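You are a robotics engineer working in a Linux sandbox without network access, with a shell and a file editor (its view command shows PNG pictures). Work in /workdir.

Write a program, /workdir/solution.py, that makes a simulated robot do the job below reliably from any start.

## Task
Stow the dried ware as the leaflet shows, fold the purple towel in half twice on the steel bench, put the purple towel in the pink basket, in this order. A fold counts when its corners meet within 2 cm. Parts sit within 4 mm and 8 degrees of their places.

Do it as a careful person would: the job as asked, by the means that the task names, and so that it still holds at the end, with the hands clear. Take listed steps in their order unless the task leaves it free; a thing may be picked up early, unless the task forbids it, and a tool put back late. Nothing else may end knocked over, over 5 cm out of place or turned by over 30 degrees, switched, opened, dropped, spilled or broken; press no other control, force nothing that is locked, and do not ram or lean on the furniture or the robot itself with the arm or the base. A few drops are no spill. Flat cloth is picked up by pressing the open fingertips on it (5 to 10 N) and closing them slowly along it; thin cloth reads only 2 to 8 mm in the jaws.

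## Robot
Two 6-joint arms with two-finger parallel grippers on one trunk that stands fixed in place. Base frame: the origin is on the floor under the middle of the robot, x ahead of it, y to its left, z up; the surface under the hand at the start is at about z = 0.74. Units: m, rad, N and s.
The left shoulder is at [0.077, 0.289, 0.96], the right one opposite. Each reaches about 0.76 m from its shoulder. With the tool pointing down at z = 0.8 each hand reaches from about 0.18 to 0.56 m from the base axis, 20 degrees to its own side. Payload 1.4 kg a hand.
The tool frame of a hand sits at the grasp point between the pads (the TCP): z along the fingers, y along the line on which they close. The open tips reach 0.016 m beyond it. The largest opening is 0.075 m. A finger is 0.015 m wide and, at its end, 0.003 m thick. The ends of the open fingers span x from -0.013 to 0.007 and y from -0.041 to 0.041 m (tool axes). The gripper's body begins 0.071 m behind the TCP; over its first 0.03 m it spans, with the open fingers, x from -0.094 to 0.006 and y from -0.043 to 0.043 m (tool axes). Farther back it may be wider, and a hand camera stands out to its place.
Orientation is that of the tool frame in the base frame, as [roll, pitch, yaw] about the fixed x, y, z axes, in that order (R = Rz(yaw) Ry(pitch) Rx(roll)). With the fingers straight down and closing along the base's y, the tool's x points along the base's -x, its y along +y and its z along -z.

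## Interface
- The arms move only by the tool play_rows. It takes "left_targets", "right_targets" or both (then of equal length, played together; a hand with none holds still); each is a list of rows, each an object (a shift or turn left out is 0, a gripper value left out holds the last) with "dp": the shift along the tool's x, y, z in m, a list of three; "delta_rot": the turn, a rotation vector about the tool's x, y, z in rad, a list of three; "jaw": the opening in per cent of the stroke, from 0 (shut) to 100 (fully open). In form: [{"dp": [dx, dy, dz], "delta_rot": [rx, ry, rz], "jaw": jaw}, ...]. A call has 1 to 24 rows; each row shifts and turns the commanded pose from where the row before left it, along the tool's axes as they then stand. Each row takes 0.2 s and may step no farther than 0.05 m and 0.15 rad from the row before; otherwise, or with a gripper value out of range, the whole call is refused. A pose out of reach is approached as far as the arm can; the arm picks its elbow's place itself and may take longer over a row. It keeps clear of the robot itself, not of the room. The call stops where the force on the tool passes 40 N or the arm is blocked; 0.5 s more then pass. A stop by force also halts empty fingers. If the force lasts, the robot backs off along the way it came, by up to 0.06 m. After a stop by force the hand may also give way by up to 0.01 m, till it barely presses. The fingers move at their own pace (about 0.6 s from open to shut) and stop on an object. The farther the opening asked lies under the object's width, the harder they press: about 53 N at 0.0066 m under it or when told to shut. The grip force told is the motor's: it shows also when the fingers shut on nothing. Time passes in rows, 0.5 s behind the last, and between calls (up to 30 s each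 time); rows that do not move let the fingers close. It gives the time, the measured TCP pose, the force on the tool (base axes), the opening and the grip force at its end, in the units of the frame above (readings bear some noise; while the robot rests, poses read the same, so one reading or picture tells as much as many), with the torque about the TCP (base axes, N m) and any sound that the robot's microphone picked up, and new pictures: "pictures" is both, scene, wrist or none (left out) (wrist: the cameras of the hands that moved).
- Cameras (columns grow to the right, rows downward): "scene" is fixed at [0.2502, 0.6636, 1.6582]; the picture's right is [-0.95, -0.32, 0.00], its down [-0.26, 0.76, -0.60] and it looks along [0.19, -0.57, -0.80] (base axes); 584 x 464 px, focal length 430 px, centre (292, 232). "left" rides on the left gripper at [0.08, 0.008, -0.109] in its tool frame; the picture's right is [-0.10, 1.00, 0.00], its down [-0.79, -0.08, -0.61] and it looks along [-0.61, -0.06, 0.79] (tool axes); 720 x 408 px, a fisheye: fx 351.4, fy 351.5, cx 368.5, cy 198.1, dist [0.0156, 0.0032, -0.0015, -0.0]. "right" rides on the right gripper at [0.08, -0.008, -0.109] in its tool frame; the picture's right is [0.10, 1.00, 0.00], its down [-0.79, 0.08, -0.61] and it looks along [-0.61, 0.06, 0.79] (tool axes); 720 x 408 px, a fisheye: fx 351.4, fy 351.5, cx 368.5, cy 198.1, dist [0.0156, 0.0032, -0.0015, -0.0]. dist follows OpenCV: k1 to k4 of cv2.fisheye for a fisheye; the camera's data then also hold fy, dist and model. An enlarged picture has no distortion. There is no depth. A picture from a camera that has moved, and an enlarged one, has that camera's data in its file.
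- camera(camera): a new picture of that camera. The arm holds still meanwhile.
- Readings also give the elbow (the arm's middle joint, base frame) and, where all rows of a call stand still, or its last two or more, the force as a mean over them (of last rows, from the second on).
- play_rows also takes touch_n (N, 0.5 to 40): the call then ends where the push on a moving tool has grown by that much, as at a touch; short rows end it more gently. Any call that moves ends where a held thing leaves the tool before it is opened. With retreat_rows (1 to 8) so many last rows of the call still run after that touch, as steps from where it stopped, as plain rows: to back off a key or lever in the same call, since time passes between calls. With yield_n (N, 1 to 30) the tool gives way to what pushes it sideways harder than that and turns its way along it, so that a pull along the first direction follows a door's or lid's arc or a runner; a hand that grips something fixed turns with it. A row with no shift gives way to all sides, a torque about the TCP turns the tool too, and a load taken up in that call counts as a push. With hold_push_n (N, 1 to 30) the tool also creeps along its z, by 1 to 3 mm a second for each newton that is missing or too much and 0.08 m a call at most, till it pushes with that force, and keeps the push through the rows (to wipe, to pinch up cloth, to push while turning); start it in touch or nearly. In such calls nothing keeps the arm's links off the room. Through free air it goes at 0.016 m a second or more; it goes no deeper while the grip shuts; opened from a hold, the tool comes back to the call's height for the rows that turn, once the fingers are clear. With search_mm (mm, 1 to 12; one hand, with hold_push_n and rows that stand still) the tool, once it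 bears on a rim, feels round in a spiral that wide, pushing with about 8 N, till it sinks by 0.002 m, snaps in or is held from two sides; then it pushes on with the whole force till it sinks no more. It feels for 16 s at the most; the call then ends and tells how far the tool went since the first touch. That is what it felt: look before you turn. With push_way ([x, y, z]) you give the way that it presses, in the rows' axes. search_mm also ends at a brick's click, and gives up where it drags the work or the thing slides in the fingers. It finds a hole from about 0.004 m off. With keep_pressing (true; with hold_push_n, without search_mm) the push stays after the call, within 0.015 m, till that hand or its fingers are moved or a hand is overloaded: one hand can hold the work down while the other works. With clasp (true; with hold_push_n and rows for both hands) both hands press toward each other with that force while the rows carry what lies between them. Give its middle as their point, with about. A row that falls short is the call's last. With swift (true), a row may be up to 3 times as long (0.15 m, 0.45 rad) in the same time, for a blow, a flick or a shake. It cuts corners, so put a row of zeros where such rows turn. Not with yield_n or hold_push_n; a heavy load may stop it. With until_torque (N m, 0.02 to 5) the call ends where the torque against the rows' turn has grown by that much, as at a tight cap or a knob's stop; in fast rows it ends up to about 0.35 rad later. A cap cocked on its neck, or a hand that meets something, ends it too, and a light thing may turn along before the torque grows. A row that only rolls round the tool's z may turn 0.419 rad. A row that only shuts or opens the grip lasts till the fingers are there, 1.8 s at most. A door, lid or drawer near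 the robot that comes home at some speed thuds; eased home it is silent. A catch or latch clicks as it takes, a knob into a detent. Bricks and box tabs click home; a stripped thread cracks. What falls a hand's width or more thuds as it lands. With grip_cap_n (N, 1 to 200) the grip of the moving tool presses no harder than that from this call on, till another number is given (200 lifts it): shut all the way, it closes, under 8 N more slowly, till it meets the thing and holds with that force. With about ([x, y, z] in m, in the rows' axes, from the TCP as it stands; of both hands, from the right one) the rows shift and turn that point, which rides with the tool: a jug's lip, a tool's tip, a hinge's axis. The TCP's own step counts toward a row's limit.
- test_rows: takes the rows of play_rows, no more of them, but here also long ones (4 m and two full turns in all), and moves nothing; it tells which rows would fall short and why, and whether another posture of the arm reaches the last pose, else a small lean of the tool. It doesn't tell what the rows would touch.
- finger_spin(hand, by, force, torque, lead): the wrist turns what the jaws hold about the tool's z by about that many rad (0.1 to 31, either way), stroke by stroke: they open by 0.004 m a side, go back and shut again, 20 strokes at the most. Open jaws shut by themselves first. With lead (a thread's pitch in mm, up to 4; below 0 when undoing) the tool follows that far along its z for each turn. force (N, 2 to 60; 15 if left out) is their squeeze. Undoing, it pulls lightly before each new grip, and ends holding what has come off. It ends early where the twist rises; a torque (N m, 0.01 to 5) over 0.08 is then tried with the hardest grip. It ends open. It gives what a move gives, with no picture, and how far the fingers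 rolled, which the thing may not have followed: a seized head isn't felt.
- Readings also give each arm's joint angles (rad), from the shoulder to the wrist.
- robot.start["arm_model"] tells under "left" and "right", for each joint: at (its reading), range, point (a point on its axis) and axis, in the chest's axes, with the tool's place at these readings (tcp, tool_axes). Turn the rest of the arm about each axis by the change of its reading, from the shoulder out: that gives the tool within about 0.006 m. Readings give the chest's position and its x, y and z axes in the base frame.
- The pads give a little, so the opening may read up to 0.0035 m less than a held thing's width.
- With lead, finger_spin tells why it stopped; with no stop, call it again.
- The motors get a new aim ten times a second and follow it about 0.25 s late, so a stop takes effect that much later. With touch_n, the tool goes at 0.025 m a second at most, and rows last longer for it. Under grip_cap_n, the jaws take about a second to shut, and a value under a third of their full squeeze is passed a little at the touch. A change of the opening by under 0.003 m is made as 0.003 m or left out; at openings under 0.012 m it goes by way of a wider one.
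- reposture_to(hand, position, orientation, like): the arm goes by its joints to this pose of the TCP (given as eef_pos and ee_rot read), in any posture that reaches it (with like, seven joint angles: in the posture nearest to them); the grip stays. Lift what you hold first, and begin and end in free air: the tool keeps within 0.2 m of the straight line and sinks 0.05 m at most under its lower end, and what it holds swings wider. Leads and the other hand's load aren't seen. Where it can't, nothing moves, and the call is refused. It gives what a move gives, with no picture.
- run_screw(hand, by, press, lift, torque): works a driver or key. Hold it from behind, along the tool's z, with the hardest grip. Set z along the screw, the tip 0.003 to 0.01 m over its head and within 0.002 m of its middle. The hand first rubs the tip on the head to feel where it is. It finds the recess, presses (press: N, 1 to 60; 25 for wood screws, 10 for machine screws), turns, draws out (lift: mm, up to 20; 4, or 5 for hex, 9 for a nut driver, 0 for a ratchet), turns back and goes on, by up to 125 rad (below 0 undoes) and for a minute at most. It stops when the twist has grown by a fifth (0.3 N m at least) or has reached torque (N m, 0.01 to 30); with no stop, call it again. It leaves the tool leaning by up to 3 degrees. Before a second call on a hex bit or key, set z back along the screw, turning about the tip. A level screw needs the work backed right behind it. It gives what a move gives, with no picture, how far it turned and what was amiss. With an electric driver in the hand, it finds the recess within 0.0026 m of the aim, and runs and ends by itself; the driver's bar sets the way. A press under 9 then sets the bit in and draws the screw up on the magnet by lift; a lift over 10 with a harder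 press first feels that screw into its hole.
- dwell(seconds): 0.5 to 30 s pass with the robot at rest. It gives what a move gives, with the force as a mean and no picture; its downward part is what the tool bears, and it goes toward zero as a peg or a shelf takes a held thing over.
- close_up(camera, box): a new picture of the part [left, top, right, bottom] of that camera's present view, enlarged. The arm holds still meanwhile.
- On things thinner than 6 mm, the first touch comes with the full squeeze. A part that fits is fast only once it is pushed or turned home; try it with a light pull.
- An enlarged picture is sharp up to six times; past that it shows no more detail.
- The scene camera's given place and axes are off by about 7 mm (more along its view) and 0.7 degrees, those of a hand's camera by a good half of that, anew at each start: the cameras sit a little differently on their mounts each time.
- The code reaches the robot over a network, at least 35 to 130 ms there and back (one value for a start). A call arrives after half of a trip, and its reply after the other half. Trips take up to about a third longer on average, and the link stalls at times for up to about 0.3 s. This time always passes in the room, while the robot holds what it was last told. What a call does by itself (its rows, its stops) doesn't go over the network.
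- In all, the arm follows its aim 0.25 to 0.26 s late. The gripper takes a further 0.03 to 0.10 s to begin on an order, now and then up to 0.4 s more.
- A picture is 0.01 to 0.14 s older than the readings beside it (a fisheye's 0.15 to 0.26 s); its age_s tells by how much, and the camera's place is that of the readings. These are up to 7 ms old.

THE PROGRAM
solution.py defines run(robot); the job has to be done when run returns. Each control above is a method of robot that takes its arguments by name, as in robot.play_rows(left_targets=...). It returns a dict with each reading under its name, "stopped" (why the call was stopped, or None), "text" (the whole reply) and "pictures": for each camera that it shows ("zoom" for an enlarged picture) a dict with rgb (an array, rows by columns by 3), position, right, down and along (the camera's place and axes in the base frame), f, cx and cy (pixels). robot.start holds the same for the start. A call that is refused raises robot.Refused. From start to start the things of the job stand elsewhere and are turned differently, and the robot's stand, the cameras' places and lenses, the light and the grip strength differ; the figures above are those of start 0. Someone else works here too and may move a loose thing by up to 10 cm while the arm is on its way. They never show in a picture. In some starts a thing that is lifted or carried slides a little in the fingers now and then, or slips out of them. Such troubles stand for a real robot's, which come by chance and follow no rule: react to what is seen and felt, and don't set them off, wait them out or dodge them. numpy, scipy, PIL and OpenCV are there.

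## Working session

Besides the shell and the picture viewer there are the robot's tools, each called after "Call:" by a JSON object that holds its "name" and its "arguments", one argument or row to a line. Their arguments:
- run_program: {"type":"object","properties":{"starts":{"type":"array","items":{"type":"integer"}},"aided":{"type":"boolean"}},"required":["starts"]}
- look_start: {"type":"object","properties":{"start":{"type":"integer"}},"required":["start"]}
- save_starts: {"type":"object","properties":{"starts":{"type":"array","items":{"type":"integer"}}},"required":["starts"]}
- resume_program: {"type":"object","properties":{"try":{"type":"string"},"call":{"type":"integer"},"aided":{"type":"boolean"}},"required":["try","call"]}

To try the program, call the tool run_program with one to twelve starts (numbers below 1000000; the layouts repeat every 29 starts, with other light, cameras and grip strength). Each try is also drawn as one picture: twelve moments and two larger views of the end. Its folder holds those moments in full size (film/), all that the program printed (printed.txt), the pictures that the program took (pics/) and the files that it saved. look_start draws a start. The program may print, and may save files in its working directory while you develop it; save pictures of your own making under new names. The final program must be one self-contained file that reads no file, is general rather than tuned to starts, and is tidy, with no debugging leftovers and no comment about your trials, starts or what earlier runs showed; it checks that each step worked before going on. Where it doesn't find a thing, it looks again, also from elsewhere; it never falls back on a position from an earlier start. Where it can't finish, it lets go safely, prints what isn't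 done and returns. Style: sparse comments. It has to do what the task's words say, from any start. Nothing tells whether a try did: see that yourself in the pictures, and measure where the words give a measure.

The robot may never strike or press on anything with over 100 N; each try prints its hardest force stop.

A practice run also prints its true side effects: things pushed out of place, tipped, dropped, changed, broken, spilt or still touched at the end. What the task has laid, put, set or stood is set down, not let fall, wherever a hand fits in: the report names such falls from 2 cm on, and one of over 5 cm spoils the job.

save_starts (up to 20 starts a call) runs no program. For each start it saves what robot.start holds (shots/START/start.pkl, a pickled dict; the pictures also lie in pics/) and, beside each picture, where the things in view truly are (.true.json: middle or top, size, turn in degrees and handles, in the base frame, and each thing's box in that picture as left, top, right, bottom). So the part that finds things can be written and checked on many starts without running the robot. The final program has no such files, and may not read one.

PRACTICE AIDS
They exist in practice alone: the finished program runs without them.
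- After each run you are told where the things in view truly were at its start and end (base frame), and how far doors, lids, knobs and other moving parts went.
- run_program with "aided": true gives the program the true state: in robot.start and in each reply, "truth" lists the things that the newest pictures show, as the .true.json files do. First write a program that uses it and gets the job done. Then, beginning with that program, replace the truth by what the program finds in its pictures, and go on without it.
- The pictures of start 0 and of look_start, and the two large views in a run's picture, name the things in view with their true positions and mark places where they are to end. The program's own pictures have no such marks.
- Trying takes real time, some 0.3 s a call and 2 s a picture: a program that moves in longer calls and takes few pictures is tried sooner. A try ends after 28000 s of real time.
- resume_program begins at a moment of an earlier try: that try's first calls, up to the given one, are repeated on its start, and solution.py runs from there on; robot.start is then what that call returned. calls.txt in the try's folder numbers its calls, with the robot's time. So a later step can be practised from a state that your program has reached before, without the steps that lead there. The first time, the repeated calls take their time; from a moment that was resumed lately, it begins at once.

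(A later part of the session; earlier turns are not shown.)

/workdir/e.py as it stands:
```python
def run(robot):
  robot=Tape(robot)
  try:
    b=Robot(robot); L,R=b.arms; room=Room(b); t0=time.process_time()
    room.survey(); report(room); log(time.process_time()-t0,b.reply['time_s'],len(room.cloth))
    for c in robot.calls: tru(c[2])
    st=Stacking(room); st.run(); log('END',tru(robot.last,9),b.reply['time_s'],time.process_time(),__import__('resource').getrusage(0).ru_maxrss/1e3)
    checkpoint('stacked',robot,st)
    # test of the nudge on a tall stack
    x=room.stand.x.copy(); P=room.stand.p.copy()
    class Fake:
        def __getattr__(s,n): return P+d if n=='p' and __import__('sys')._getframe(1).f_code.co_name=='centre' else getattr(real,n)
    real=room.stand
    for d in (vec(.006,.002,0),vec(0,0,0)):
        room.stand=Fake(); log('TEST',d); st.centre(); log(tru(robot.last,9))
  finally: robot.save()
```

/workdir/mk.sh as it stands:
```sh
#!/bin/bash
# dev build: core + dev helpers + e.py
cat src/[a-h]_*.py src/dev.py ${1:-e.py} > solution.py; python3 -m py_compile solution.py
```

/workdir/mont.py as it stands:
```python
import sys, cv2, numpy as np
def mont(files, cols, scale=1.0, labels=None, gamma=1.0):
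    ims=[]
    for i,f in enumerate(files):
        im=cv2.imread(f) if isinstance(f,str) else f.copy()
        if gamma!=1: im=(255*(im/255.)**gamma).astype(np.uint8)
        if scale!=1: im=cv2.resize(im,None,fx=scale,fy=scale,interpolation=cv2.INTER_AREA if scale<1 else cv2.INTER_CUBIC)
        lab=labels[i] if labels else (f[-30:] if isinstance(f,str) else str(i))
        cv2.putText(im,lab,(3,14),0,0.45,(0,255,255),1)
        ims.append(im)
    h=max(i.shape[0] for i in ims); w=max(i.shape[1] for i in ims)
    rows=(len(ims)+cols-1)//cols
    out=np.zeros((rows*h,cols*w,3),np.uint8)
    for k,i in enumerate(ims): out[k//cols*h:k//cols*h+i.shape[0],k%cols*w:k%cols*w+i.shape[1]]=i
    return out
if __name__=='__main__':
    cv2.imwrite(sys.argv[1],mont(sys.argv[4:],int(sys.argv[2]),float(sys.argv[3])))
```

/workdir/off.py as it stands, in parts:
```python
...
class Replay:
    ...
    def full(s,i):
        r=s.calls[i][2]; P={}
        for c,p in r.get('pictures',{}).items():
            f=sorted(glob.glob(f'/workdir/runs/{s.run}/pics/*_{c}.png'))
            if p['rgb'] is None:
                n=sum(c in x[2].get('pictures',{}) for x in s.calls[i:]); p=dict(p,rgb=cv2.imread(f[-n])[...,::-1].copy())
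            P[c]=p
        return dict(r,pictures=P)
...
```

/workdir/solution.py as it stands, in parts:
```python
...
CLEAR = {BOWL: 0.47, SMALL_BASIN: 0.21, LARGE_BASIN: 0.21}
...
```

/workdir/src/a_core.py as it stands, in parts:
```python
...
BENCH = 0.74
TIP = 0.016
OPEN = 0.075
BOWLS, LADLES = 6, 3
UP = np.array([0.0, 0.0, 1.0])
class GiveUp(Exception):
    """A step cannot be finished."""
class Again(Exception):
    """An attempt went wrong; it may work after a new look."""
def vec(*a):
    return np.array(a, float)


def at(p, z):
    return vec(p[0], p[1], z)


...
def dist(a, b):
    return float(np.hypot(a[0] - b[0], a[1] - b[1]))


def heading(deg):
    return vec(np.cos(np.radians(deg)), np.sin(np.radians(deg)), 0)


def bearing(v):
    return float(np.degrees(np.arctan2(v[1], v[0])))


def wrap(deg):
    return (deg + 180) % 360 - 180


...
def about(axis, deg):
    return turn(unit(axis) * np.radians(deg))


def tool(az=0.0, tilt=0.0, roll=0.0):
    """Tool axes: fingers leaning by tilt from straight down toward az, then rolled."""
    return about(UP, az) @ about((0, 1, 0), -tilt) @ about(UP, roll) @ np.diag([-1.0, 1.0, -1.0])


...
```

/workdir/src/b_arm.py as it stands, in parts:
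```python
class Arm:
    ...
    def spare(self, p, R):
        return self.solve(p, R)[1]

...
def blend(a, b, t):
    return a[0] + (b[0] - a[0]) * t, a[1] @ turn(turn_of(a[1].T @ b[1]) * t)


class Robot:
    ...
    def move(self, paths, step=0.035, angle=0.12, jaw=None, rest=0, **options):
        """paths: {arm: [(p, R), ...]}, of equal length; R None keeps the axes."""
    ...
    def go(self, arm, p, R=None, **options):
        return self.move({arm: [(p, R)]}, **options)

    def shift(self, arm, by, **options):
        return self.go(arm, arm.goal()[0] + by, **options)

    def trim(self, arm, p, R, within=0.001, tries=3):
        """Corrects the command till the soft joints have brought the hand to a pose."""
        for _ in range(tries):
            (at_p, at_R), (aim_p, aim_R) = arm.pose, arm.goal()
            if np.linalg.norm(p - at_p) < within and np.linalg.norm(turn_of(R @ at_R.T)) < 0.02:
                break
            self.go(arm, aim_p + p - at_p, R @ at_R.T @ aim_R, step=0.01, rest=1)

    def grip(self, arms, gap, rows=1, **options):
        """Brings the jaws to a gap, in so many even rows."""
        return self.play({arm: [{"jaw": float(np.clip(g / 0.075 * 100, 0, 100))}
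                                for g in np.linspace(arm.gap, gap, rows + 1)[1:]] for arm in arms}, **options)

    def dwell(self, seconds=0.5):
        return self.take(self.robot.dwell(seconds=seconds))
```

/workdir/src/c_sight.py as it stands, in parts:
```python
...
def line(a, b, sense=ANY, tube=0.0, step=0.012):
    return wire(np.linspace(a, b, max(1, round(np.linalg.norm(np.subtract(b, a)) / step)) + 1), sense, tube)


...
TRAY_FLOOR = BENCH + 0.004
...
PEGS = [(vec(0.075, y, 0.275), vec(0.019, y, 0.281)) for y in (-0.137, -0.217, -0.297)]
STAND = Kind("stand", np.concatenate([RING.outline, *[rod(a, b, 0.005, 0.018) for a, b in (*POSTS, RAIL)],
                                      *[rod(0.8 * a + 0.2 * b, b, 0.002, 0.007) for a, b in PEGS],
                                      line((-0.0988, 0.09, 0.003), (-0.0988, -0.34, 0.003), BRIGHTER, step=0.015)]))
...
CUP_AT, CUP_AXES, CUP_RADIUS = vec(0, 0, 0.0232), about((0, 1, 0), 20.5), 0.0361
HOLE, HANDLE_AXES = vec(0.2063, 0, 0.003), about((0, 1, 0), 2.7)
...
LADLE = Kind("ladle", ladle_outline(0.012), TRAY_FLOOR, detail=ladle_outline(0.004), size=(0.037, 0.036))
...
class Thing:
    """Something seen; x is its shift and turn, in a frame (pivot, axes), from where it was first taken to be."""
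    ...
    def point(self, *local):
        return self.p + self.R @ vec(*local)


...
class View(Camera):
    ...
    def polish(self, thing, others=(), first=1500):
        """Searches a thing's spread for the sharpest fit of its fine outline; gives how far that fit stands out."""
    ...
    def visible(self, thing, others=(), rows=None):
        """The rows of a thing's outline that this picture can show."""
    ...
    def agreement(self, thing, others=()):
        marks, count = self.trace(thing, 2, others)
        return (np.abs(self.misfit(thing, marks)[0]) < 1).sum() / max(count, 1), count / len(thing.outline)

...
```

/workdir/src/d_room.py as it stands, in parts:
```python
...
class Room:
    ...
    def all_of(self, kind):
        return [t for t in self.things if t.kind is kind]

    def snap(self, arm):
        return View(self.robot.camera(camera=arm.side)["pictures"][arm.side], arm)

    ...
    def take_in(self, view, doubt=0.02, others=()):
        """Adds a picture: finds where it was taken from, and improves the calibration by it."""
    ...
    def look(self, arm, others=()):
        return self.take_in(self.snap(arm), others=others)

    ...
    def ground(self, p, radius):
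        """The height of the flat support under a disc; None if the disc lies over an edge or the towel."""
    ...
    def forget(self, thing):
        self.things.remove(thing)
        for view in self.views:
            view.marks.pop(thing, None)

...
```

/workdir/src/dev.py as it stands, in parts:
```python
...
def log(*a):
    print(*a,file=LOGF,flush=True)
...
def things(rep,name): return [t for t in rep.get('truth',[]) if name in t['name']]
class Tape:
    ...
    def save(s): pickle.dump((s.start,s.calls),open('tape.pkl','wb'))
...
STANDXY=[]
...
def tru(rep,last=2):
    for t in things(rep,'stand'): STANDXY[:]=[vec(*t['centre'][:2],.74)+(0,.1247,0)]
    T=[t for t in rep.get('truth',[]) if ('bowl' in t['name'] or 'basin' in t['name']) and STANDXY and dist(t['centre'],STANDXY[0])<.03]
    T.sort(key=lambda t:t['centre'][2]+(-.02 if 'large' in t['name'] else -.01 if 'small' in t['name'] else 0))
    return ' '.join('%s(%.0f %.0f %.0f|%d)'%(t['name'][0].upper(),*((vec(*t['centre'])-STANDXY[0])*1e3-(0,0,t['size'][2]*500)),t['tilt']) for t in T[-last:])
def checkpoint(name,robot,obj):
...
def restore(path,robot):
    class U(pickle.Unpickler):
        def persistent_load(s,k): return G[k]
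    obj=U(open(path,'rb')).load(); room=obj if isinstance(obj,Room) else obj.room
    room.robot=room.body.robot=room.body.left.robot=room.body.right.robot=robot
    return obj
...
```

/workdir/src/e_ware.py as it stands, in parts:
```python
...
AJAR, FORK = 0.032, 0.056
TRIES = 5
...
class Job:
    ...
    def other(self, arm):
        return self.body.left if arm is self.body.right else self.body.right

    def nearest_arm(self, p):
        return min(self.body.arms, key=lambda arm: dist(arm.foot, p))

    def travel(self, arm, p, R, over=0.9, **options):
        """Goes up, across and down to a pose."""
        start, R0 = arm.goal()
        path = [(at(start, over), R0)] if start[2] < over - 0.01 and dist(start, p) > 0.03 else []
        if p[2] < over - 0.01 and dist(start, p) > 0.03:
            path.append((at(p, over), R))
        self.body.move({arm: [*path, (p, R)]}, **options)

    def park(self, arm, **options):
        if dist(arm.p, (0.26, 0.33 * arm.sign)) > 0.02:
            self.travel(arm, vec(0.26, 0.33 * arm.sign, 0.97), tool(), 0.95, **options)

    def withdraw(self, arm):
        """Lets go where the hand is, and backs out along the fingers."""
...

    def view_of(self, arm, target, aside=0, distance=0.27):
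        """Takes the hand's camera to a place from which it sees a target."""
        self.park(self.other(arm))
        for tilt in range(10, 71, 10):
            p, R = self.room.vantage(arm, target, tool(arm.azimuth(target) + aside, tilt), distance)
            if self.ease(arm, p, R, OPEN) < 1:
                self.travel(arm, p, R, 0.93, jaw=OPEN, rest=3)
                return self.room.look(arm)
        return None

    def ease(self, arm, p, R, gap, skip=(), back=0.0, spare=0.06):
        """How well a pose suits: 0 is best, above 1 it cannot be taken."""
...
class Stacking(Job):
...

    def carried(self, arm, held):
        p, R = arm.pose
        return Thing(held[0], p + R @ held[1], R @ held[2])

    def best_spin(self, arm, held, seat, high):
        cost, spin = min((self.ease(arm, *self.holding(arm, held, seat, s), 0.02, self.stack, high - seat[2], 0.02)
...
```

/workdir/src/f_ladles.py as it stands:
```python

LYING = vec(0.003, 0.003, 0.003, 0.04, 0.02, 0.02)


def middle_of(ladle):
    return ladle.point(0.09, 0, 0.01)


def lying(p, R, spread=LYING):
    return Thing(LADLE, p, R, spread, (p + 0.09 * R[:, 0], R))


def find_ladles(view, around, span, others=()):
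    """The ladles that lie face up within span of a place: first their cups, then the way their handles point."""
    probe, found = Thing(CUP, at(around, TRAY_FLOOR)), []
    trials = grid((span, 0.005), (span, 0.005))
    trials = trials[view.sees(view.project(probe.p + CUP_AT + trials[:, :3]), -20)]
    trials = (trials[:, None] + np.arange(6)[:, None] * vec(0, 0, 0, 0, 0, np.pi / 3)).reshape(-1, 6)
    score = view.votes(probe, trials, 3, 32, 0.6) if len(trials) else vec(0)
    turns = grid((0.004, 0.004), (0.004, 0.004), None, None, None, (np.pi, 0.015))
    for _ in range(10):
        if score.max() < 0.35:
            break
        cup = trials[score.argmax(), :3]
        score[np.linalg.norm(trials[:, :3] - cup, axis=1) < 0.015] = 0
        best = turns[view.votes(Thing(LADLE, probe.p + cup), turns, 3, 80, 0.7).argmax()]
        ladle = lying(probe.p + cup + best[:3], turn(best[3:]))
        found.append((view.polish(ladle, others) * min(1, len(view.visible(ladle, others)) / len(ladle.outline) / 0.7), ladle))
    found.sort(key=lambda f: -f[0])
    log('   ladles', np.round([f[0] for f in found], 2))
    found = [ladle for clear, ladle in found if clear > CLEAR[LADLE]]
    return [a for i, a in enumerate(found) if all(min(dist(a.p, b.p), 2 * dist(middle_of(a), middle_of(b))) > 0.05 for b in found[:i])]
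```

```bash
cd /workdir && python3 - <<'E'
s=open('src/f_ladles.py').read()
s=s.replace('''        found.append((view.polish(ladle, others) * min(1, len(view.visible(ladle, others)) / len(ladle.outline) / 0.7), ladle))
''','''        found.append((view.polish(ladle, others) * min(1, len(view.visible(ladle, others)) / len(ladle.outline) / 0.7), ladle))
        if found[-1][0] > CLEAR[LADLE]:
            score[np.linalg.norm(probe.p + trials[:, :3] - at(ladle.p, TRAY_FLOOR), axis=1) < 0.045] = 0
''')
s=s.replace('''LYING = vec(0.003, 0.003, 0.003, 0.04, 0.02, 0.02)
''','''LYING = vec(0.003, 0.003, 0.002, 0.03, 0.015, 0.02)
# How far from the rail's axis a hung ladle's handle belongs, and how far its hole may move along the peg's width.
FROM_RAIL, HOLE_PLAY = 0.0343, 0.0058
LADLE_MASS = 0.07
''')
s+='''

def cup_pose(ladle, azimuth, side, slope, lean):
    """The hand's pose for a pinch on the rim of a ladle's cup."""
    square = tool(azimuth + 180, slope, 90 * side)
    R = square @ about((0, 1, 0), lean)
    p = (CUP_RADIUS - 0.0005) * heading(azimuth) + 0.011 * square[:, 2] - TIP * R[:, 2] + 0.002 * R[:, 0]
    return ladle.point(*(CUP_AT + CUP_AXES @ p)), ladle.R @ CUP_AXES @ R


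def handle_pose(ladle, lean):
    """The hand's pose for a grip on the handle's edges, by the hole, with the tips on the support."""
    R = about(UP, bearing(ladle.R[:, 0])) @ HANDLE_AXES @ tool(0, -lean)
    return ladle.point(HOLE[0] - 0.026, 0, 0) - TIP * R[:, 2], R


class Hanging(Job):
    """Hangs the ladles: each is fetched by its cup, laid down nearer and taken again by its handle."""

    def __init__(self, room):
        super().__init__(room)
        self.arm = self.nearest_arm(room.stand.point(*PEGS[1][1]))
        self.hung = []
        self.last_seen = room.stand.point(0.04, -0.53, 0)

    def loose(self):
        return self.room.all_of(LADLE)

    def scan(self, place, aside=0, span=0.2):
        """Looks at a place and lists the ladles that it shows, in place of those that were taken to lie there."""
        room, view = self.room, self.view_of(self.arm, at(place, BENCH + 0.01), aside, 0.29)
        if view is None:
            return
        for old in self.loose():
            if dist(middle_of(old), place) < 0.04:
                room.forget(old)
        for ladle in find_ladles(view, place, span, room.things):
            for old in self.loose():
                if dist(old.p, ladle.p) < 0.05:
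                    room.forget(old)
            ladle.landmark = False
            room.things.append(ladle)

    def seek(self):
        sweep = [self.room.stand.point(x, y, 0) for x in (0.02, -0.15, -0.3) for y in (-0.7, -0.5, -0.3, -0.1)]
        sweep.sort(key=lambda p: dist(p, self.last_seen))
        for place, aside in [(self.last_seen, 0), (self.last_seen, 25), *[(p, 0) for p in sweep]]:
            self.scan(place, aside)
            if self.loose():
                return
        raise GiveUp("a ladle was not found")

    def recheck(self, view, ladle):
        """The ladle as a close picture shows it."""
        seen = lying(ladle.p, ladle.R)
        clear = view.polish(seen, self.room.things)
        log('   recheck %.2f' % clear, ((seen.p - ladle.p) * 1e3).round(1), 'tilt %.1f' % seen.tilt, lerr(self.room.robot.last, seen))
        self.room.forget(ladle)
        self.last_seen = middle_of(ladle)
        if clear < 0.8 * CLEAR[LADLE]:
            raise Again("it is not where it was")
        seen.landmark = False
        self.room.things.append(seen)
        return seen

    def handle_plan(self, ladle):
        poses = {lean: handle_pose(ladle, lean) for lean in (0, 10, 20, -10)}
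        return min((self.ease(self.arm, p + 0.01 * UP, R, 0.04, [ladle], 0.06, 0.1) + abs(lean) / 100, lean)
                   for lean, (p, R) in poses.items())

    def landings(self, ladle):
        """Flat free places from which a ladle can be taken by its handle, with their cost."""
        room, out = self.room, []
        for radius in (0.37, 0.41, 0.45):
            for azimuth in range(-60, 61, 10):
                for aside in (-100, -85, -70, -55, 55, 70, 85, 100):
                    R = about(UP, azimuth + aside)
                    p = at(self.arm.foot + radius * heading(azimuth) - 0.09 * R[:, 0], 0)
                    points = [p + x * R[:, 0] for x in (0, 0.1, 0.2)]
                    heights = {room.ground(q, 0.03) for q in points}
                    if len(heights) == 1 and None not in heights and p[0] > 0.25 and all(
                            dist(q, t.p) > t.kind.radius + 0.08 for q in points for t in room.things if t.kind.radius and t is not ladle):
                        laid = Thing(LADLE, at(p, heights.pop()), R)
                        cost = self.handle_plan(laid)[0] + dist(middle_of(laid), middle_of(ladle))
                        out += [(cost + abs(wrap(azimuth + aside - bearing(ladle.R[:, 0]))) / 200, laid)] * (cost < 5)
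        return sorted(out, key=lambda o: o[0])

    def cup_plan(self, ladle):
        """The pinch on the cup, and where to lay the ladle with it."""
        arm, landings = self.arm, self.landings(ladle)[:25]
        pinches = [(a, side, slope, lean) for a in (-105, -90, -75, -60, 60, 75, 90, 105, -135, 135, 180) for side in (1, -1)
                   for slope in (35, 45, 55) for lean in (-20, 0, 20)]
        costs = [self.ease(arm, *cup_pose(ladle, *c), 0.014, [ladle], 0.05) + abs(abs(c[0]) - 75) / 200 + c[2] / 80 for c in pinches]
        for cost, pinch in sorted(zip(costs, pinches)):
            plans = [(c + self.ease(arm, *cup_pose(laid, *pinch), 0.014, [ladle], 0.05), laid) for c, laid in landings if cost < 5]
            if plans and min(plans, key=lambda p: p[0])[0] < 5:
                return pinch, min(plans, key=lambda p: p[0])[1]
        raise GiveUp("a ladle is out of reach")

    def fetch(self, ladle):
        """Lays a ladle down nearer."""
        arm, body, room = self.arm, self.body, self.room
        pinch, laid = self.cup_plan(ladle)
        log('fetch', pinch, laid.p, round(bearing(laid.R[:, 0])), body.reply['time_s'])
        p, R = cup_pose(ladle, *pinch)
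        self.travel(arm, p - 0.03 * R[:, 2] + 0.015 * UP, R, 0.85, jaw=AJAR, rest=3)
        ladle = self.recheck(room.look(arm), ladle)
        p, R = cup_pose(ladle, *pinch)
        body.go(arm, p - 0.018 * R[:, 2], R, step=0.015, jaw=0.02, rest=1)
        body.trim(arm, p - 0.018 * R[:, 2], R, 0.002, 1)
        body.shift(arm, 0.018 * R[:, 2], step=0.008, rest=1)
        body.trim(arm, p, R, 0.0015, 2)
        p, R = arm.pose
        room.forget(ladle)
        body.grip([arm], 0.008, 2)
        body.grip([arm], 0)
        log('   pinched', arm.gap, ltru(body.reply, ladle.p))
        arm.burden = LADLE_MASS
        body.shift(arm, 0.04 * UP, step=0.01, rest=2, pictures='wrist')
        log('   lifted', arm.gap, ltru(body.reply, ladle.p))
        if arm.gap < 0.0008:
            raise Again("it is not in the hand")
        spin = laid.R @ about(UP, -bearing(ladle.R[:, 0]))
        p, R = laid.p + spin @ (p - ladle.p), spin @ R
        body.go(arm, p + 0.04 * UP, R, step=0.025, angle=0.08)
        self.last_seen = middle_of(laid)
        body.go(arm, p + 0.001 * UP, R, step=0.01, rest=1, pictures='wrist')
        log('   laid', arm.gap, arm.force, ltru(body.reply, laid.p))
        body.grip([arm], 0.016, 2)
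        arm.burden = 0
        body.move({arm: [(p - 0.025 * R[:, 2] + 0.003 * UP, R), (p - 0.03 * R[:, 2] + 0.04 * UP, R)]}, step=0.012)

    def in_hand(self, view, held, others=()):
        (p, R), (_, offset, axes) = view.hand, held
        ladle = Thing(LADLE, p + R @ offset, R @ axes, vec(0.002, 0.0007, 0.001, 0.03, 0.05, 0.01), (p + 0.012 * R[:, 2], R))
        clear = view.polish(ladle, first=4000)
        log('   in hand %.2f' % clear, (ladle.x[:3] * 1e3).round(1), np.degrees(ladle.x[3:]).round(1), self.arm.gap, lerr(self.room.robot.last, ladle))
        if not 0.015 < self.arm.gap < 0.024:
            raise Again("it is not in the hand")
        return LADLE, R.T @ (ladle.p - p), R.T @ ladle.R

    def take(self, ladle, lean):
        arm, body, room = self.arm, self.body, self.room
        log('take', lean, body.reply['time_s'])
        p, R = handle_pose(ladle, lean)
        self.travel(arm, p + 0.05 * UP, R, 0.85, jaw=0.045, rest=3)
        ladle = self.recheck(room.look(arm), ladle)
        p, R = handle_pose(ladle, lean)
        body.go(arm, p + 0.012 * UP, R, step=0.015, jaw=0.036, rest=1)
        body.trim(arm, p + 0.012 * UP, R, 0.001, 2)
        body.shift(arm, -0.015 * UP, step=0.005, rest=2)
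        log('   down', ((arm.p - p) * 1e3).round(1), arm.force)
        room.forget(ladle)
        body.grip([arm], 0.022, 3)
        body.grip([arm], 0)
        arm.burden = LADLE_MASS
        log('   gripped', arm.gap, ltru(body.reply, ladle.p))
        offset = (R.T @ (ladle.p - p)) + vec(R[:, 0] @ (p - arm.p), 0, 0)
        body.shift(arm, 0.03 * UP, step=0.008, rest=3)
        return self.in_hand(room.snap(arm), (LADLE, offset, R.T @ ladle.R))

    def on_peg(self, peg, forward=FROM_RAIL, drop=HOLE_PLAY):
        """A ladle that hangs plumb, so far in front of the rail, with its hole so far under the peg's line."""
        stand, (root, tip) = self.room.stand, PEGS[peg]
        R = stand.R @ about((0, 1, 0), -90) @ HANDLE_AXES.T
        hole = stand.point(*(root + (tip - root) * forward / (root - tip)[0])) - drop * UP
        return Thing(LADLE, hole - R @ HOLE, R)

    def holding(self, held, ladle):
        R = ladle.R @ held[2].T
        return ladle.p - R @ held[1], R

    def learn_rack(self):
        """Looks at the rack from the postures in which the hand will work there."""
        room, arm = self.room, self.arm
        self.park(self.other(arm))
        for peg, back, tilt, doubt in ((1, 0.1, 70, 0.05), (2, 0.05, 90, 0.04), (0, 0.04, 90, 0.02)):
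            p = room.stand.point(*(PEGS[peg][1] - vec(back, 0, 0.01)))
            self.body.go(arm, p, room.stand.R @ tool(0, tilt), jaw=OPEN, rest=3)
            view = room.take_in(room.snap(arm), doubt)
            log('   rack', ''.join(t.kind.name[0] for t in view.marks), view.agreement(room.stand), np.degrees(view.x).round(2))
        self.body.shift(arm, -0.1 * room.stand.R[:, 0])

    def hang(self, held, peg):
        arm, body, room = self.arm, self.body, self.room
        first, last = self.carried(arm, held), self.on_peg(peg, 0.12, -0.015)
        first = Thing(LADLE, at(first.p, max(first.p[2], BENCH + 0.045)), first.R)
        path = [self.holding(held, Thing(LADLE, *blend((first.p, first.R), (last.p, last.R), t))) for t in np.linspace(0, 1, 6)]
        body.move({arm: [*path, self.holding(held, self.on_peg(peg, 0.07, 0))]}, step=0.025, angle=0.08, rest=3)
        for _ in range(2):
            view = room.look(arm)
            held = self.in_hand(view, held)
            log('   rack', ''.join(t.kind.name[0] for t in view.marks), view.agreement(room.stand), np.degrees(view.x).round(2))
            body.trim(arm, *self.holding(held, self.on_peg(peg, 0.064, 0)), 0.0007, 3)
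            body.dwell()
        log('   before', arm.force, htru(body.reply))
        for forward, drop in ((0.048, 0), (FROM_RAIL, 0.001), (FROM_RAIL, HOLE_PLAY - 0.001)):
            p, R = self.holding(held, self.on_peg(peg, forward, drop))
            body.shift(arm, p - arm.p, step=0.004, rest=2, pictures='wrist')
            log('   in', ((arm.p - p) * 1e3).round(1), arm.force, htru(body.reply))
        body.trim(arm, p, R, 0.001, 2)
        body.grip([arm], 0.04, 4)
        arm.burden = 0
        log('   open', ((arm.p - p) * 1e3).round(1), arm.force, htru(body.reply))
        body.shift(arm, -0.09 * R[:, 2], step=0.015, jaw=0.06, rest=3)
        view = room.look(arm)
        log('   back', htru(room.robot.last))
        self.hung.append(peg)

    def run(self):
        self.learn_rack()
        for _ in range(4 * TRIES):
            if len(self.hung) == LADLES:
                return
            try:
                if not self.loose():
                    self.seek()
                ladle = min(self.loose(), key=lambda t: dist(middle_of(t), self.arm.foot))
                cost, lean = self.handle_plan(ladle)
                if cost < 5:
                    self.hang(self.take(ladle, lean), len(self.hung))
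                    self.last_seen = self.room.stand.point(0.04, -0.53, 0)
                else:
                    self.fetch(ladle)
                    self.scan(self.last_seen)
            except Again as why:
                log('   AGAIN', why)
                self.withdraw(self.arm)
'''
open('src/f_ladles.py','w').write(s)
s=open('src/e_ware.py').read()
c='''    def carried(self, arm, held):
        p, R = arm.pose
        return Thing(held[0], p + R @ held[1], R @ held[2])

'''
s=s.replace(c,'')
s=s.replace("    def view_of(self, arm, target",c+"    def view_of(self, arm, target")
open('src/e_ware.py','w').write(s)
E
cat >> src/dev.py <<'E'
def lnear(rep,p):
    T=things(rep,'ladle'); return min(T,key=lambda t:np.linalg.norm(vec(*t['centre'])-p)) if T else None
def ltru(rep,p):
    t=lnear(rep,p); return t and '(%.0f %.0f %.0f) yaw %d tilt %d'%(*(vec(*t['centre'])*1e3),t['yaw'],t['tilt'])
LCENTRE=vec(.09,0,.009)
def lerr(rep,l):
    t=lnear(rep,l.point(*LCENTRE))
    return t and 'err%s yaw %d/%d tilt %d/%.0f'%(((l.point(*LCENTRE)-t['centre'])*1e3).round(0),t['yaw'],bearing(l.R[:,0]),t['tilt'],np.degrees(np.arccos((l.R@CUP_AXES)[2,2])))
def htru(rep):
    for t in things(rep,'stand'): STANDXY[:]=[vec(*t['centre'][:2],.74)+(0,.1247,0)]
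    return ' '.join('(%.0f %.0f %.0f|%d,%d)'%(*((vec(*t['centre'])-STANDXY[0])*1e3),t['yaw'],t['tilt']) for t in things(rep,'ladle') if t['centre'][2]>.82)
E
cat > e2.py <<'E'
def run(robot):
  robot=Tape(robot)
  try:
    st=restore('/workdir/runs/016_start33/stacked.ck',robot); room=st.room; b=room.body
    room.stand.outline=STAND.outline
    tru(robot.start)
    h=Hanging(room); h.run(); log('END',htru(robot.last),b.reply['time_s'],time.process_time())
    checkpoint('hung',robot,h)
  finally: robot.save()
E
./mk.sh e2.py; sed -n 260,268p runs/016_start33/calls.txt | cut -c1-150
cat > t25.py <<'E'
from off import *
for s in (6,9,33):
    st=restore(f'runs/016_start{s}/stacked.ck',None); room=st.room; h=Hanging(room); S=room.stand.p-(0,.1242,0)
    for dx,dy,yaw in ((-16,-389,-90),(40,-429,90),(96,-389,-90),(115,-386,-87)):
        R=about(UP,yaw); l=lying(at(S+vec(dx,dy,0)/1e3,.744)-.09*R[:,0],R); t0=time.process_time()
        pinch,laid=h.cup_plan(l); print(s,pinch,laid.p,round(bearing(laid.R[:,0])),h.handle_plan(laid),round(h.arm.spare(*cup_pose(l,*pinch)),2),round(time.process_time()-t0,1))
    lean=h.handle_plan(laid)[1]; p,R=handle_pose(laid,lean); held=(LADLE,R.T@(laid.p-p),R.T@laid.R)
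    for peg in range(3):
        first=Thing(LADLE,laid.p+.045*UP,laid.R); last=h.on_peg(peg,.12,-.015)
        print([round(h.arm.spare(*h.holding(held,Thing(LADLE,*blend((first.p,first.R),(last.p,last.R),t)))),2) for t in np.linspace(0,1,6)],round(h.arm.spare(*h.holding(held,h.on_peg(peg))),2))
E
python3 t25.py
```

```text
260 397.3 s play_rows
261 398.4 s play_rows
262 399.4 s play_rows
263 400.8 s play_rows
264 402.4 s play_rows
265 402.6 s camera
266 406.3 s play_rows
267 406.5 s camera
268 408.2 s play_rowsTraceback (most recent call last):
  File "/workdir/t25.py", line 6, in <module>
    pinch,laid=h.cup_plan(l); print(s,pinch,laid.p,round(bearing(laid.R[:,0])),h.handle_plan(laid),round(h.arm.spare(*cup_pose(l,*pinch)),2),round(time.process_time()-t0,1))
               ~~~~~~~~~~^^^
  File "/workdir/src/f_ladles.py", line 128, in cup_plan
    arm, landings = self.arm, self.landings(ladle)[:25]
                              ~~~~~~~~~~~~~^^^^^^^
  File "/workdir/src/f_ladles.py", line 123, in landings
    out += [(cost + abs(wrap(azimuth + aside - bearing(ladle.R[:, 0]))) / 200, laid)] * (cost < 5)
           ~~~~~~~~~~~~~~~~~~~~~~~~~~~~~~~~~~~~~~~~~~~~~~~~~~~~~~~~~~~~~~~~~~~~~~~~~~~^~~~~~~~~~~~
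TypeError: can't multiply sequence by non-int of type 'numpy.bool'
```

```bash
cd /workdir && python3 - <<'E'
s=open('src/f_ladles.py').read()
s=s.replace('''                        out += [(cost + abs(wrap(azimuth + aside - bearing(ladle.R[:, 0]))) / 200, laid)] * (cost < 5)
        return sorted(out, key=lambda o: o[0])''','''                        out.append((cost + abs(wrap(azimuth + aside - bearing(ladle.R[:, 0]))) / 200, laid))
        return sorted([o for o in out if o[0] < 5], key=lambda o: o[0])''')
open('src/f_ladles.py','w').write(s)
E
python3 t25.py
```

```text
6 (-90, -1, 35, 0) [ 0.4077 -0.3365  0.744 ] -90 (np.float64(0.23999999999999969), 0) 0.51 0.4
6 (105, -1, 35, -20) [ 0.4296 -0.5289  0.744 ] 80 (np.float64(0.23999999999999969), 0) 0.75 0.5
6 (-90, -1, 35, -20) [ 0.4077 -0.3365  0.744 ] -90 (np.float64(0.23999999999999969), 0) 0.37 0.5
6 (-90, -1, 45, -20) [ 0.3844 -0.3396  0.744 ] -75 (np.float64(0.23999999999999969), 0) 0.35 0.4
[np.float64(0.47), np.float64(0.78), np.float64(1.07), np.float64(1.16), np.float64(0.98), np.float64(0.74)] 0.82
[np.float64(0.47), np.float64(0.77), np.float64(1.07), np.float64(1.25), np.float64(1.12), np.float64(0.67)] 0.72
[np.float64(0.47), np.float64(0.75), np.float64(1.07), np.float64(1.29), np.float64(1.08), np.float64(0.63)] 0.66
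9 (-105, -1, 35, 0) [ 0.4307 -0.4164  0.744 ] -100 (np.float64(0.23999999999999969), 0) 0.48 0.6
9 (105, -1, 35, -20) [ 0.4189 -0.6096  0.744 ] 70 (np.float64(0.23999999999999969), 0) 0.26 0.5
9 (-105, -1, 45, 0) [ 0.4307 -0.4164  0.744 ] -100 (np.float64(0.23999999999999969), 0) 0.34 0.5
9 (-105, -1, 45, 0) [ 0.4307 -0.4164  0.744 ] -100 (np.float64(0.23999999999999969), 0) 0.33 0.5
[np.float64(0.48), np.float64(0.86), np.float64(1.19), np.float64(1.19), np.float64(1.05), np.float64(0.64)] 0.68
[np.float64(0.48), np.float64(0.83), np.float64(1.18), np.float64(1.2), np.float64(1.01), np.float64(0.6)] 0.63
[np.float64(0.48), np.float64(0.81), np.float64(1.17), np.float64(1.25), np.float64(1.02), np.float64(0.59)] 0.62
33 (-105, -1, 35, 0) [ 0.3513 -0.4482  0.744 ] -95 (np.float64(0.23999999999999969), 0) 0.55 0.5
33 (105, -1, 35, -20) [ 0.3597 -0.6672  0.744 ] 60 (np.float64(0.23999999999999969), 0) 0.33 0.5
33 (-105, -1, 35, 0) [ 0.3513 -0.4482  0.744 ] -95 (np.float64(0.23999999999999969), 0) 0.34 0.4
33 (-90, 1, 35, 0) [ 0.4049 -0.479   0.744 ] -110 (np.float64(0.23999999999999969), 0) 0.29 0.5
[np.float64(0.41), np.float64(0.85), np.float64(1.22), np.float64(1.0), np.float64(0.84), np.float64(0.63)] 0.63
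[np.float64(0.41), np.float64(0.82), np.float64(1.21), np.float64(1.05), np.float64(0.84), np.float64(0.62)] 0.6
[np.float64(0.41), np.float64(0.79), np.float64(1.18), np.float64(1.13), np.float64(0.89), np.float64(0.62)] 0.6
```

```bash
cd /workdir && ./mk.sh e2.py
```

```text
(no output)
```

Call:
{"name": "resume_program", "arguments": {
  "try": "016_start33",
  "call": 265,
  "aided": true
}}

```text
start 33: the program ran to its end; ended at 644 s after 142 calls; force stops 0; side effects: none; picture: runs/017_start33/film.png
truly, at the start (base frame, m): ware stand middle [0.595, -0.181, 0.881], turned -90.0 degrees; large nesting basin middle [0.422, -0.632, 0.773], turned -90.0 degrees; small nesting basin middle [0.265, -0.495, 0.77], turned -90.0 degrees; blue-rimmed rice bowl middle [0.35, 0.21, 0.771], turned -90.0 degrees; blue-rimmed rice bowl middle [0.239, 0.311, 0.771], turned -90.0 degrees; blue-rimmed rice bowl middle [0.239, 0.109, 0.771], turned -90.0 degrees; blue-rimmed rice bowl middle [0.461, 0.311, 0.771], turned -90.0 degrees; blue-rimmed rice bowl middle [0.461, 0.109, 0.771], turned -90.0 degrees; blue-rimmed rice bowl middle [0.24, -0.668, 0.771], turned -90.0 degrees; short ladle middle [0.579, -0.57, 0.753], turned -90.0 degrees; short ladle middle [0.635, -0.61, 0.753], turned 90.0 degrees; short ladle middle [0.691, -0.57, 0.753], turned -90.0 degrees; purple towel middle [0.312, -0.188, 0.755], its own corners [[0.365, -0.228, 0.741], [0.337, -0.132, 0.741], [0.228, -0.096, 0.742], [0.27, -0.344, 0.745]], 45% lying open; steel bench top [0.57, -0.38, 0.74], turned -90.0 degrees; ware basket top [0.642, 0.174, 0.744], turned -92.0 degrees; blue draining tray middle [0.35, 0.21, 0.745], turned -90.0 degrees
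truly, at the end (base frame, m): ware stand middle [0.595, -0.18, 0.881], turned -90.0 degrees; large nesting basin middle [0.595, -0.056, 0.777], turned -10.0 degrees; small nesting basin middle [0.594, -0.056, 0.778], turned 13.0 degrees; blue-rimmed rice bowl middle [0.595, -0.056, 0.792], turned 158.0 degrees; blue-rimmed rice bowl middle [0.595, -0.056, 0.825], turned 84.0 degrees; blue-rimmed rice bowl middle [0.595, -0.056, 0.816], turned 62.0 degrees; blue-rimmed rice bowl middle [0.595, -0.056, 0.804], turned -150.0 degrees; blue-rimmed rice bowl middle [0.595, -0.056, 0.782], turned -22.0 degrees; blue-rimmed rice bowl middle [0.595, -0.056, 0.835], turned 61.0 degrees; short ladle middle [0.634, -0.273, 0.895], turned 1.0 degrees; short ladle middle [0.633, -0.193, 0.895], turned 3.0 degrees; short ladle middle [0.636, -0.353, 0.895], turned 2.0 degrees; purple towel middle [0.312, -0.188, 0.755], its own corners [[0.365, -0.228, 0.741], [0.337, -0.132, 0.741], [0.228, -0.096, 0.742], [0.27, -0.344, 0.745]], 45% lying open; steel bench top [0.57, -0.38, 0.74], turned -90.0 degrees; ware basket top [0.642, 0.174, 0.744], turned -92.0 degrees; blue draining tray middle [0.35, 0.21, 0.745], turned -90.0 degrees
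```

```bash
cd /workdir && cut -c1-200 runs/017_start33/log.txt
```

```text
   rack s (np.float64(0.5555555555555556), 0.3360995850622407) [ 0.01 -0.07 -0.07 -0.13 -0.02  0.04]
   rack s (np.float64(0.6666666666666666), 0.3236514522821577) [ 0.01  0.03  0.02  0.01  0.03 -0.1 ]
   rack s (np.float64(0.7361111111111112), 0.2987551867219917) [ 0.03  0.03  0.01  0.05 -0.01 -0.01]
   ladles [0.43 0.35 0.27 0.12 0.11 0.11 0.1  0.08 0.08 0.06]
fetch (-105, -1, 35, 0) [ 0.3513 -0.4482  0.744 ] -95 417.7
   recheck 0.00 [0. 0. 0.] tilt 1.8 err[ 3.  7. -1.] yaw -90/-90 tilt 20/20
   AGAIN it is not where it was
fetch (105, -1, 35, -20) [ 0.3597 -0.6672  0.744 ] 60 430.7
   recheck 0.34 [ 1.8 -2.6 -0.8] tilt 1.2 err[ 7.  4. -1.] yaw 90/89 tilt 20/20
   pinched 0.0036 (638 -612 754) yaw 87 tilt 19
   lifted 0.0036 (634 -611 784) yaw 87 tilt 19
   laid 0.0034 [-1.8  2.5  4. ] (401 -589 754) yaw 58 tilt 20
   ladles [0.47 0.28 0.12 0.11 0.11 0.09 0.08 0.08 0.08 0.07]
take 0 457.4
   recheck 0.46 [ 2.5  1.8 -3.1] tilt 0.4 err[ 3.  8. -2.] yaw 59/59 tilt 20/21
   down [ 0.3 -1.4  2.9] [-1.   0.5 10.9]
   gripped 0.0204 (402 -589 753) yaw 59 tilt 20
   in hand 0.48 [2.8 0.  1.6] [0.7 0.7 0.3] 0.0204 err[3. 6. 4.] yaw 59/58 tilt 19/22
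   in hand 0.44 [-0.7  0.5  2.5] [ 0.2 -3.8 -0.1] 0.0204 err[2. 6. 3.] yaw 1/178 tilt 75/75
   rack s (np.float64(0.6447368421052632), 0.3153526970954357) [ 0.11  0.01 -0.   -0.01 -0.09  0.01]
   in hand 0.44 [-0.8 -0.2  1.8] [ 0.4 -2.   0.7] 0.0204 err[6. 8. 3.] yaw 1/-171 tilt 72/74
   rack s (np.float64(0.7105263157894737), 0.3153526970954357) [-0.    0.04  0.02  0.04  0.01  0.01]
   before [-0.2  0.4  0.2] (3 -138 164|3,70)
   in [-0.2 -0.2  0.1] [-2.8 -0.9 -1. ] (19 -138 162|3,70)
   in [0.6 0.8 0.7] [-3.  -1.2 -0.1] (33 -137 160|3,71)
   in [ 0.2 -0.4 -0.3] [-0.1  0.6  0.8] (33 -138 156|3,70)
   open [ 1.1 -0.1  2.2] [-0.3  0.7  0.2] (40 -137 155|2,74)
   back (39 -138 155|2,73)
fetch (-105, -1, 35, 0) [ 0.3513 -0.4482  0.744 ] -95 503.0
   recheck 0.41 [-1.2  0.6 -0.6] tilt 0.5 err[ 3.  7. -2.] yaw -90/-88 tilt 20/20
   pinched 0.0036 (576 -571 753) yaw -91 tilt 20
   lifted 0.0036 (570 -569 779) yaw -94 tilt 22
   laid 0.0036 [-2.1  0.3  7.1] (336 -543 753) yaw -99 tilt 20
   ladles [0.38 0.15 0.14 0.12 0.12 0.12 0.11 0.05 0.04 0.04]
take 0 529.6
   recheck 0.36 [ 0.8 -1.1 -3. ] tilt 0.8 err[ 2.  5. -1.] yaw -100/-99 tilt 20/20
   down [ 0.8 -0.5  0.3] [ 0.3 -0.2  3.6]
   gripped 0.0199 (336 -543 753) yaw -100 tilt 20
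   in hand 0.38 [-1.7  0.   2.7] [ 0.8  0.9 -0.2] 0.0199 err[ 2.  2. -1.] yaw -100/-99 tilt 20/20
   in hand 0.48 [-0.1  0.3  1.4] [ 1.  -1.4  0.1] 0.0199 err[2. 6. 2.] yaw -1/-167 tilt 72/72
   rack  (np.float64(0.21518987341772153), 0.3278008298755187) [0. 0. 0. 0. 0. 0.]
   in hand 0.46 [-0.9  0.3  1.2] [-0.1 -1.9  0.2] 0.0199 err[6. 8. 3.] yaw 4/-177 tilt 72/74
   rack s (np.float64(0.6962025316455697), 0.3278008298755187) [ 0.05  0.03 -0.01  0.03 -0.01 -0.04]
   before [-1.6  0.1  0.5] (3 -221 162|4,70) (38 -138 155|3,73)
   in [ 0.  -1.8  0.1] [-2.9 -0.2  0.1] (20 -221 162|3,71) (38 -138 155|3,73)
   in [-0.2 -0.4  1.4] [-2.3  0.1 -0.5] (33 -220 160|3,71) (38 -138 155|3,73)
   in [0.4 0.8 0.6] [ 0.5 -0.1  1.4] (34 -220 155|3,70) (38 -138 155|3,73)
   open [ 1.1 -0.4  1.2] [-0.7 -0.8  0.2] (41 -217 155|0,74) (38 -138 155|3,73)
   back (38 -219 155|2,72) (38 -138 155|3,73)
fetch (-90, -1, 35, -20) [ 0.3513 -0.4482  0.744 ] -95 574.5
   recheck 0.30 [-0.7 -2.1 -0.8] tilt 1.5 err[-0.  6. -1.] yaw -90/-89 tilt 20/22
   pinched 0.0038 (691 -570 753) yaw -89 tilt 20
   lifted 0.0036 (686 -567 782) yaw -90 tilt 21
   laid 0.0036 [-1.9  0.2  5.6] (347 -538 753) yaw -95 tilt 20
   ladles [0.4  0.16 0.16 0.14 0.12 0.12 0.11 0.1  0.02 0.02]
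take 0 603.5
   recheck 0.37 [-1.1 -3.7 -4. ] tilt 1.1 err[ 1.  0. -5.] yaw -95/-94 tilt 20/21
   down [-0.1  0.5  5.1] [ 0.9 -1.3 14.8]
   gripped 0.0202 (347 -537 753) yaw -96 tilt 20
   in hand 0.35 [4.9 0.1 1.9] [2.5 0.  0.2] 0.0202 err[1. 5. 3.] yaw -95/-94 tilt 19/21
   in hand 0.48 [-1.   0.7  2.9] [ 0.3 -3.   0.1] 0.0202 err[5. 8. 2.] yaw 1/-167 tilt 73/74
   rack s (np.float64(0.573170731707317), 0.34024896265560167) [-0.08 -0.04 -0.02 -0.07  0.03 -0.02]
   in hand 0.45 [-0.3 -0.3  0.3] [-0.3 -0.9  0.4] 0.0202 err[ 6. 10.  2.] yaw 4/-168 tilt 71/73
   rack s (np.float64(0.47560975609756095), 0.34024896265560167) [-0.03 -0.    0.03  0.05  0.   -0.01]
   before [-0.7 -0.1 -1.5] (40 -218 155|1,73) (38 -138 155|3,73) (5 -300 163|4,71)
   in [-0.  -0.4  1.8] [-2.3 -0.2 -1.1] (40 -218 155|1,73) (38 -138 155|3,73) (21 -301 164|5,71)
   in [-1.3 -0.6  0.2] [-2.3  0.  -1. ] (40 -218 155|1,73) (38 -138 155|3,73) (33 -301 160|5,71)
   in [-0.2 -0.5 -1.1] [-2.5 -0.1  0.1] (39 -218 155|1,73) (38 -138 155|3,73) (34 -301 155|5,71)
   open [1.9 0.  3. ] [-0.3  0.2 -1. ] (39 -218 155|1,73) (38 -138 155|3,73) (43 -297 155|0,74)
   back (39 -218 155|1,73) (38 -138 155|3,73) (41 -298 155|2,73)
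END (39 -218 155|1,73) (38 -138 155|3,73) (41 -298 155|2,73) 644.3 23.843165972
checkpoint hung 142
```

View /workdir/runs/017_start33/film.png

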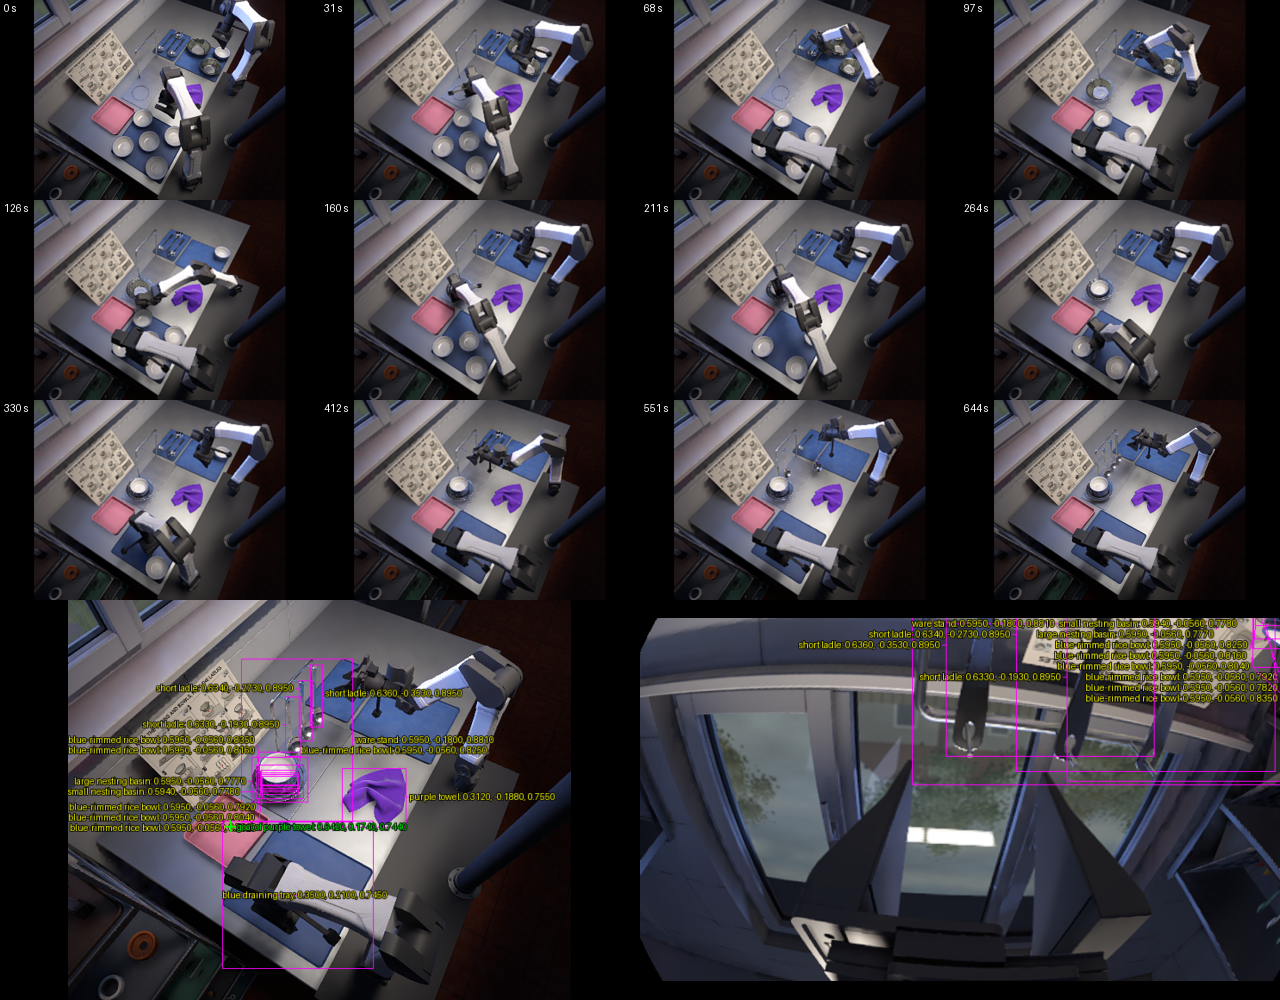

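```bash
cd /workdir && ls runs/017_start33/pics | grep png | tr '\n' ' ' | tail -c 900; python3 - <<'E'
from off import *
r=Replay('017_start33')
idx=[i for i,c in enumerate(r.calls) if 'right' in c[2].get('pictures',{})]
print(idx)
ims=[]
for k in (4,5,9,10,11,12,13,15,16):
    im=r.full(idx[k])['pictures']['right']['rgb'][::-1,::-1,::-1]
    ims.append((255*(im[:,130:610]/255.)**.7).astype(np.uint8))
cv2.imwrite('v/a.png',mont(ims,3,1))
E
```

```text
303_right.png 305_right.png 307_right.png 310_right.png 313_right.png 315_right.png 321_right.png 329_right.png 331_right.png 335_right.png 338_right.png 346_right.png 349_right.png 354_right.png 360_right.png 361_right.png 362_right.png 365_right.png 368_right.png 373_right.png 376_right.png 380_right.png 382_right.png 390_right.png 394_right.png 399_right.png 404_right.png 405_right.png 406_right.png 410_right.png 413_right.png 421_right.png 423_right.png 427_right.png 429_right.png 438_right.png 441_right.png 445_right.png 447_right.png 448_right.png 449_right.png 454_right.png [1, 3, 5, 8, 10, 15, 23, 25, 29, 31, 39, 42, 47, 52, 53, 54, 57, 60, 65, 67, 71, 73, 81, 84, 89, 94, 95, 96, 100, 102, 110, 112, 116, 118, 126, 129, 133, 135, 136, 137, 141]
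```

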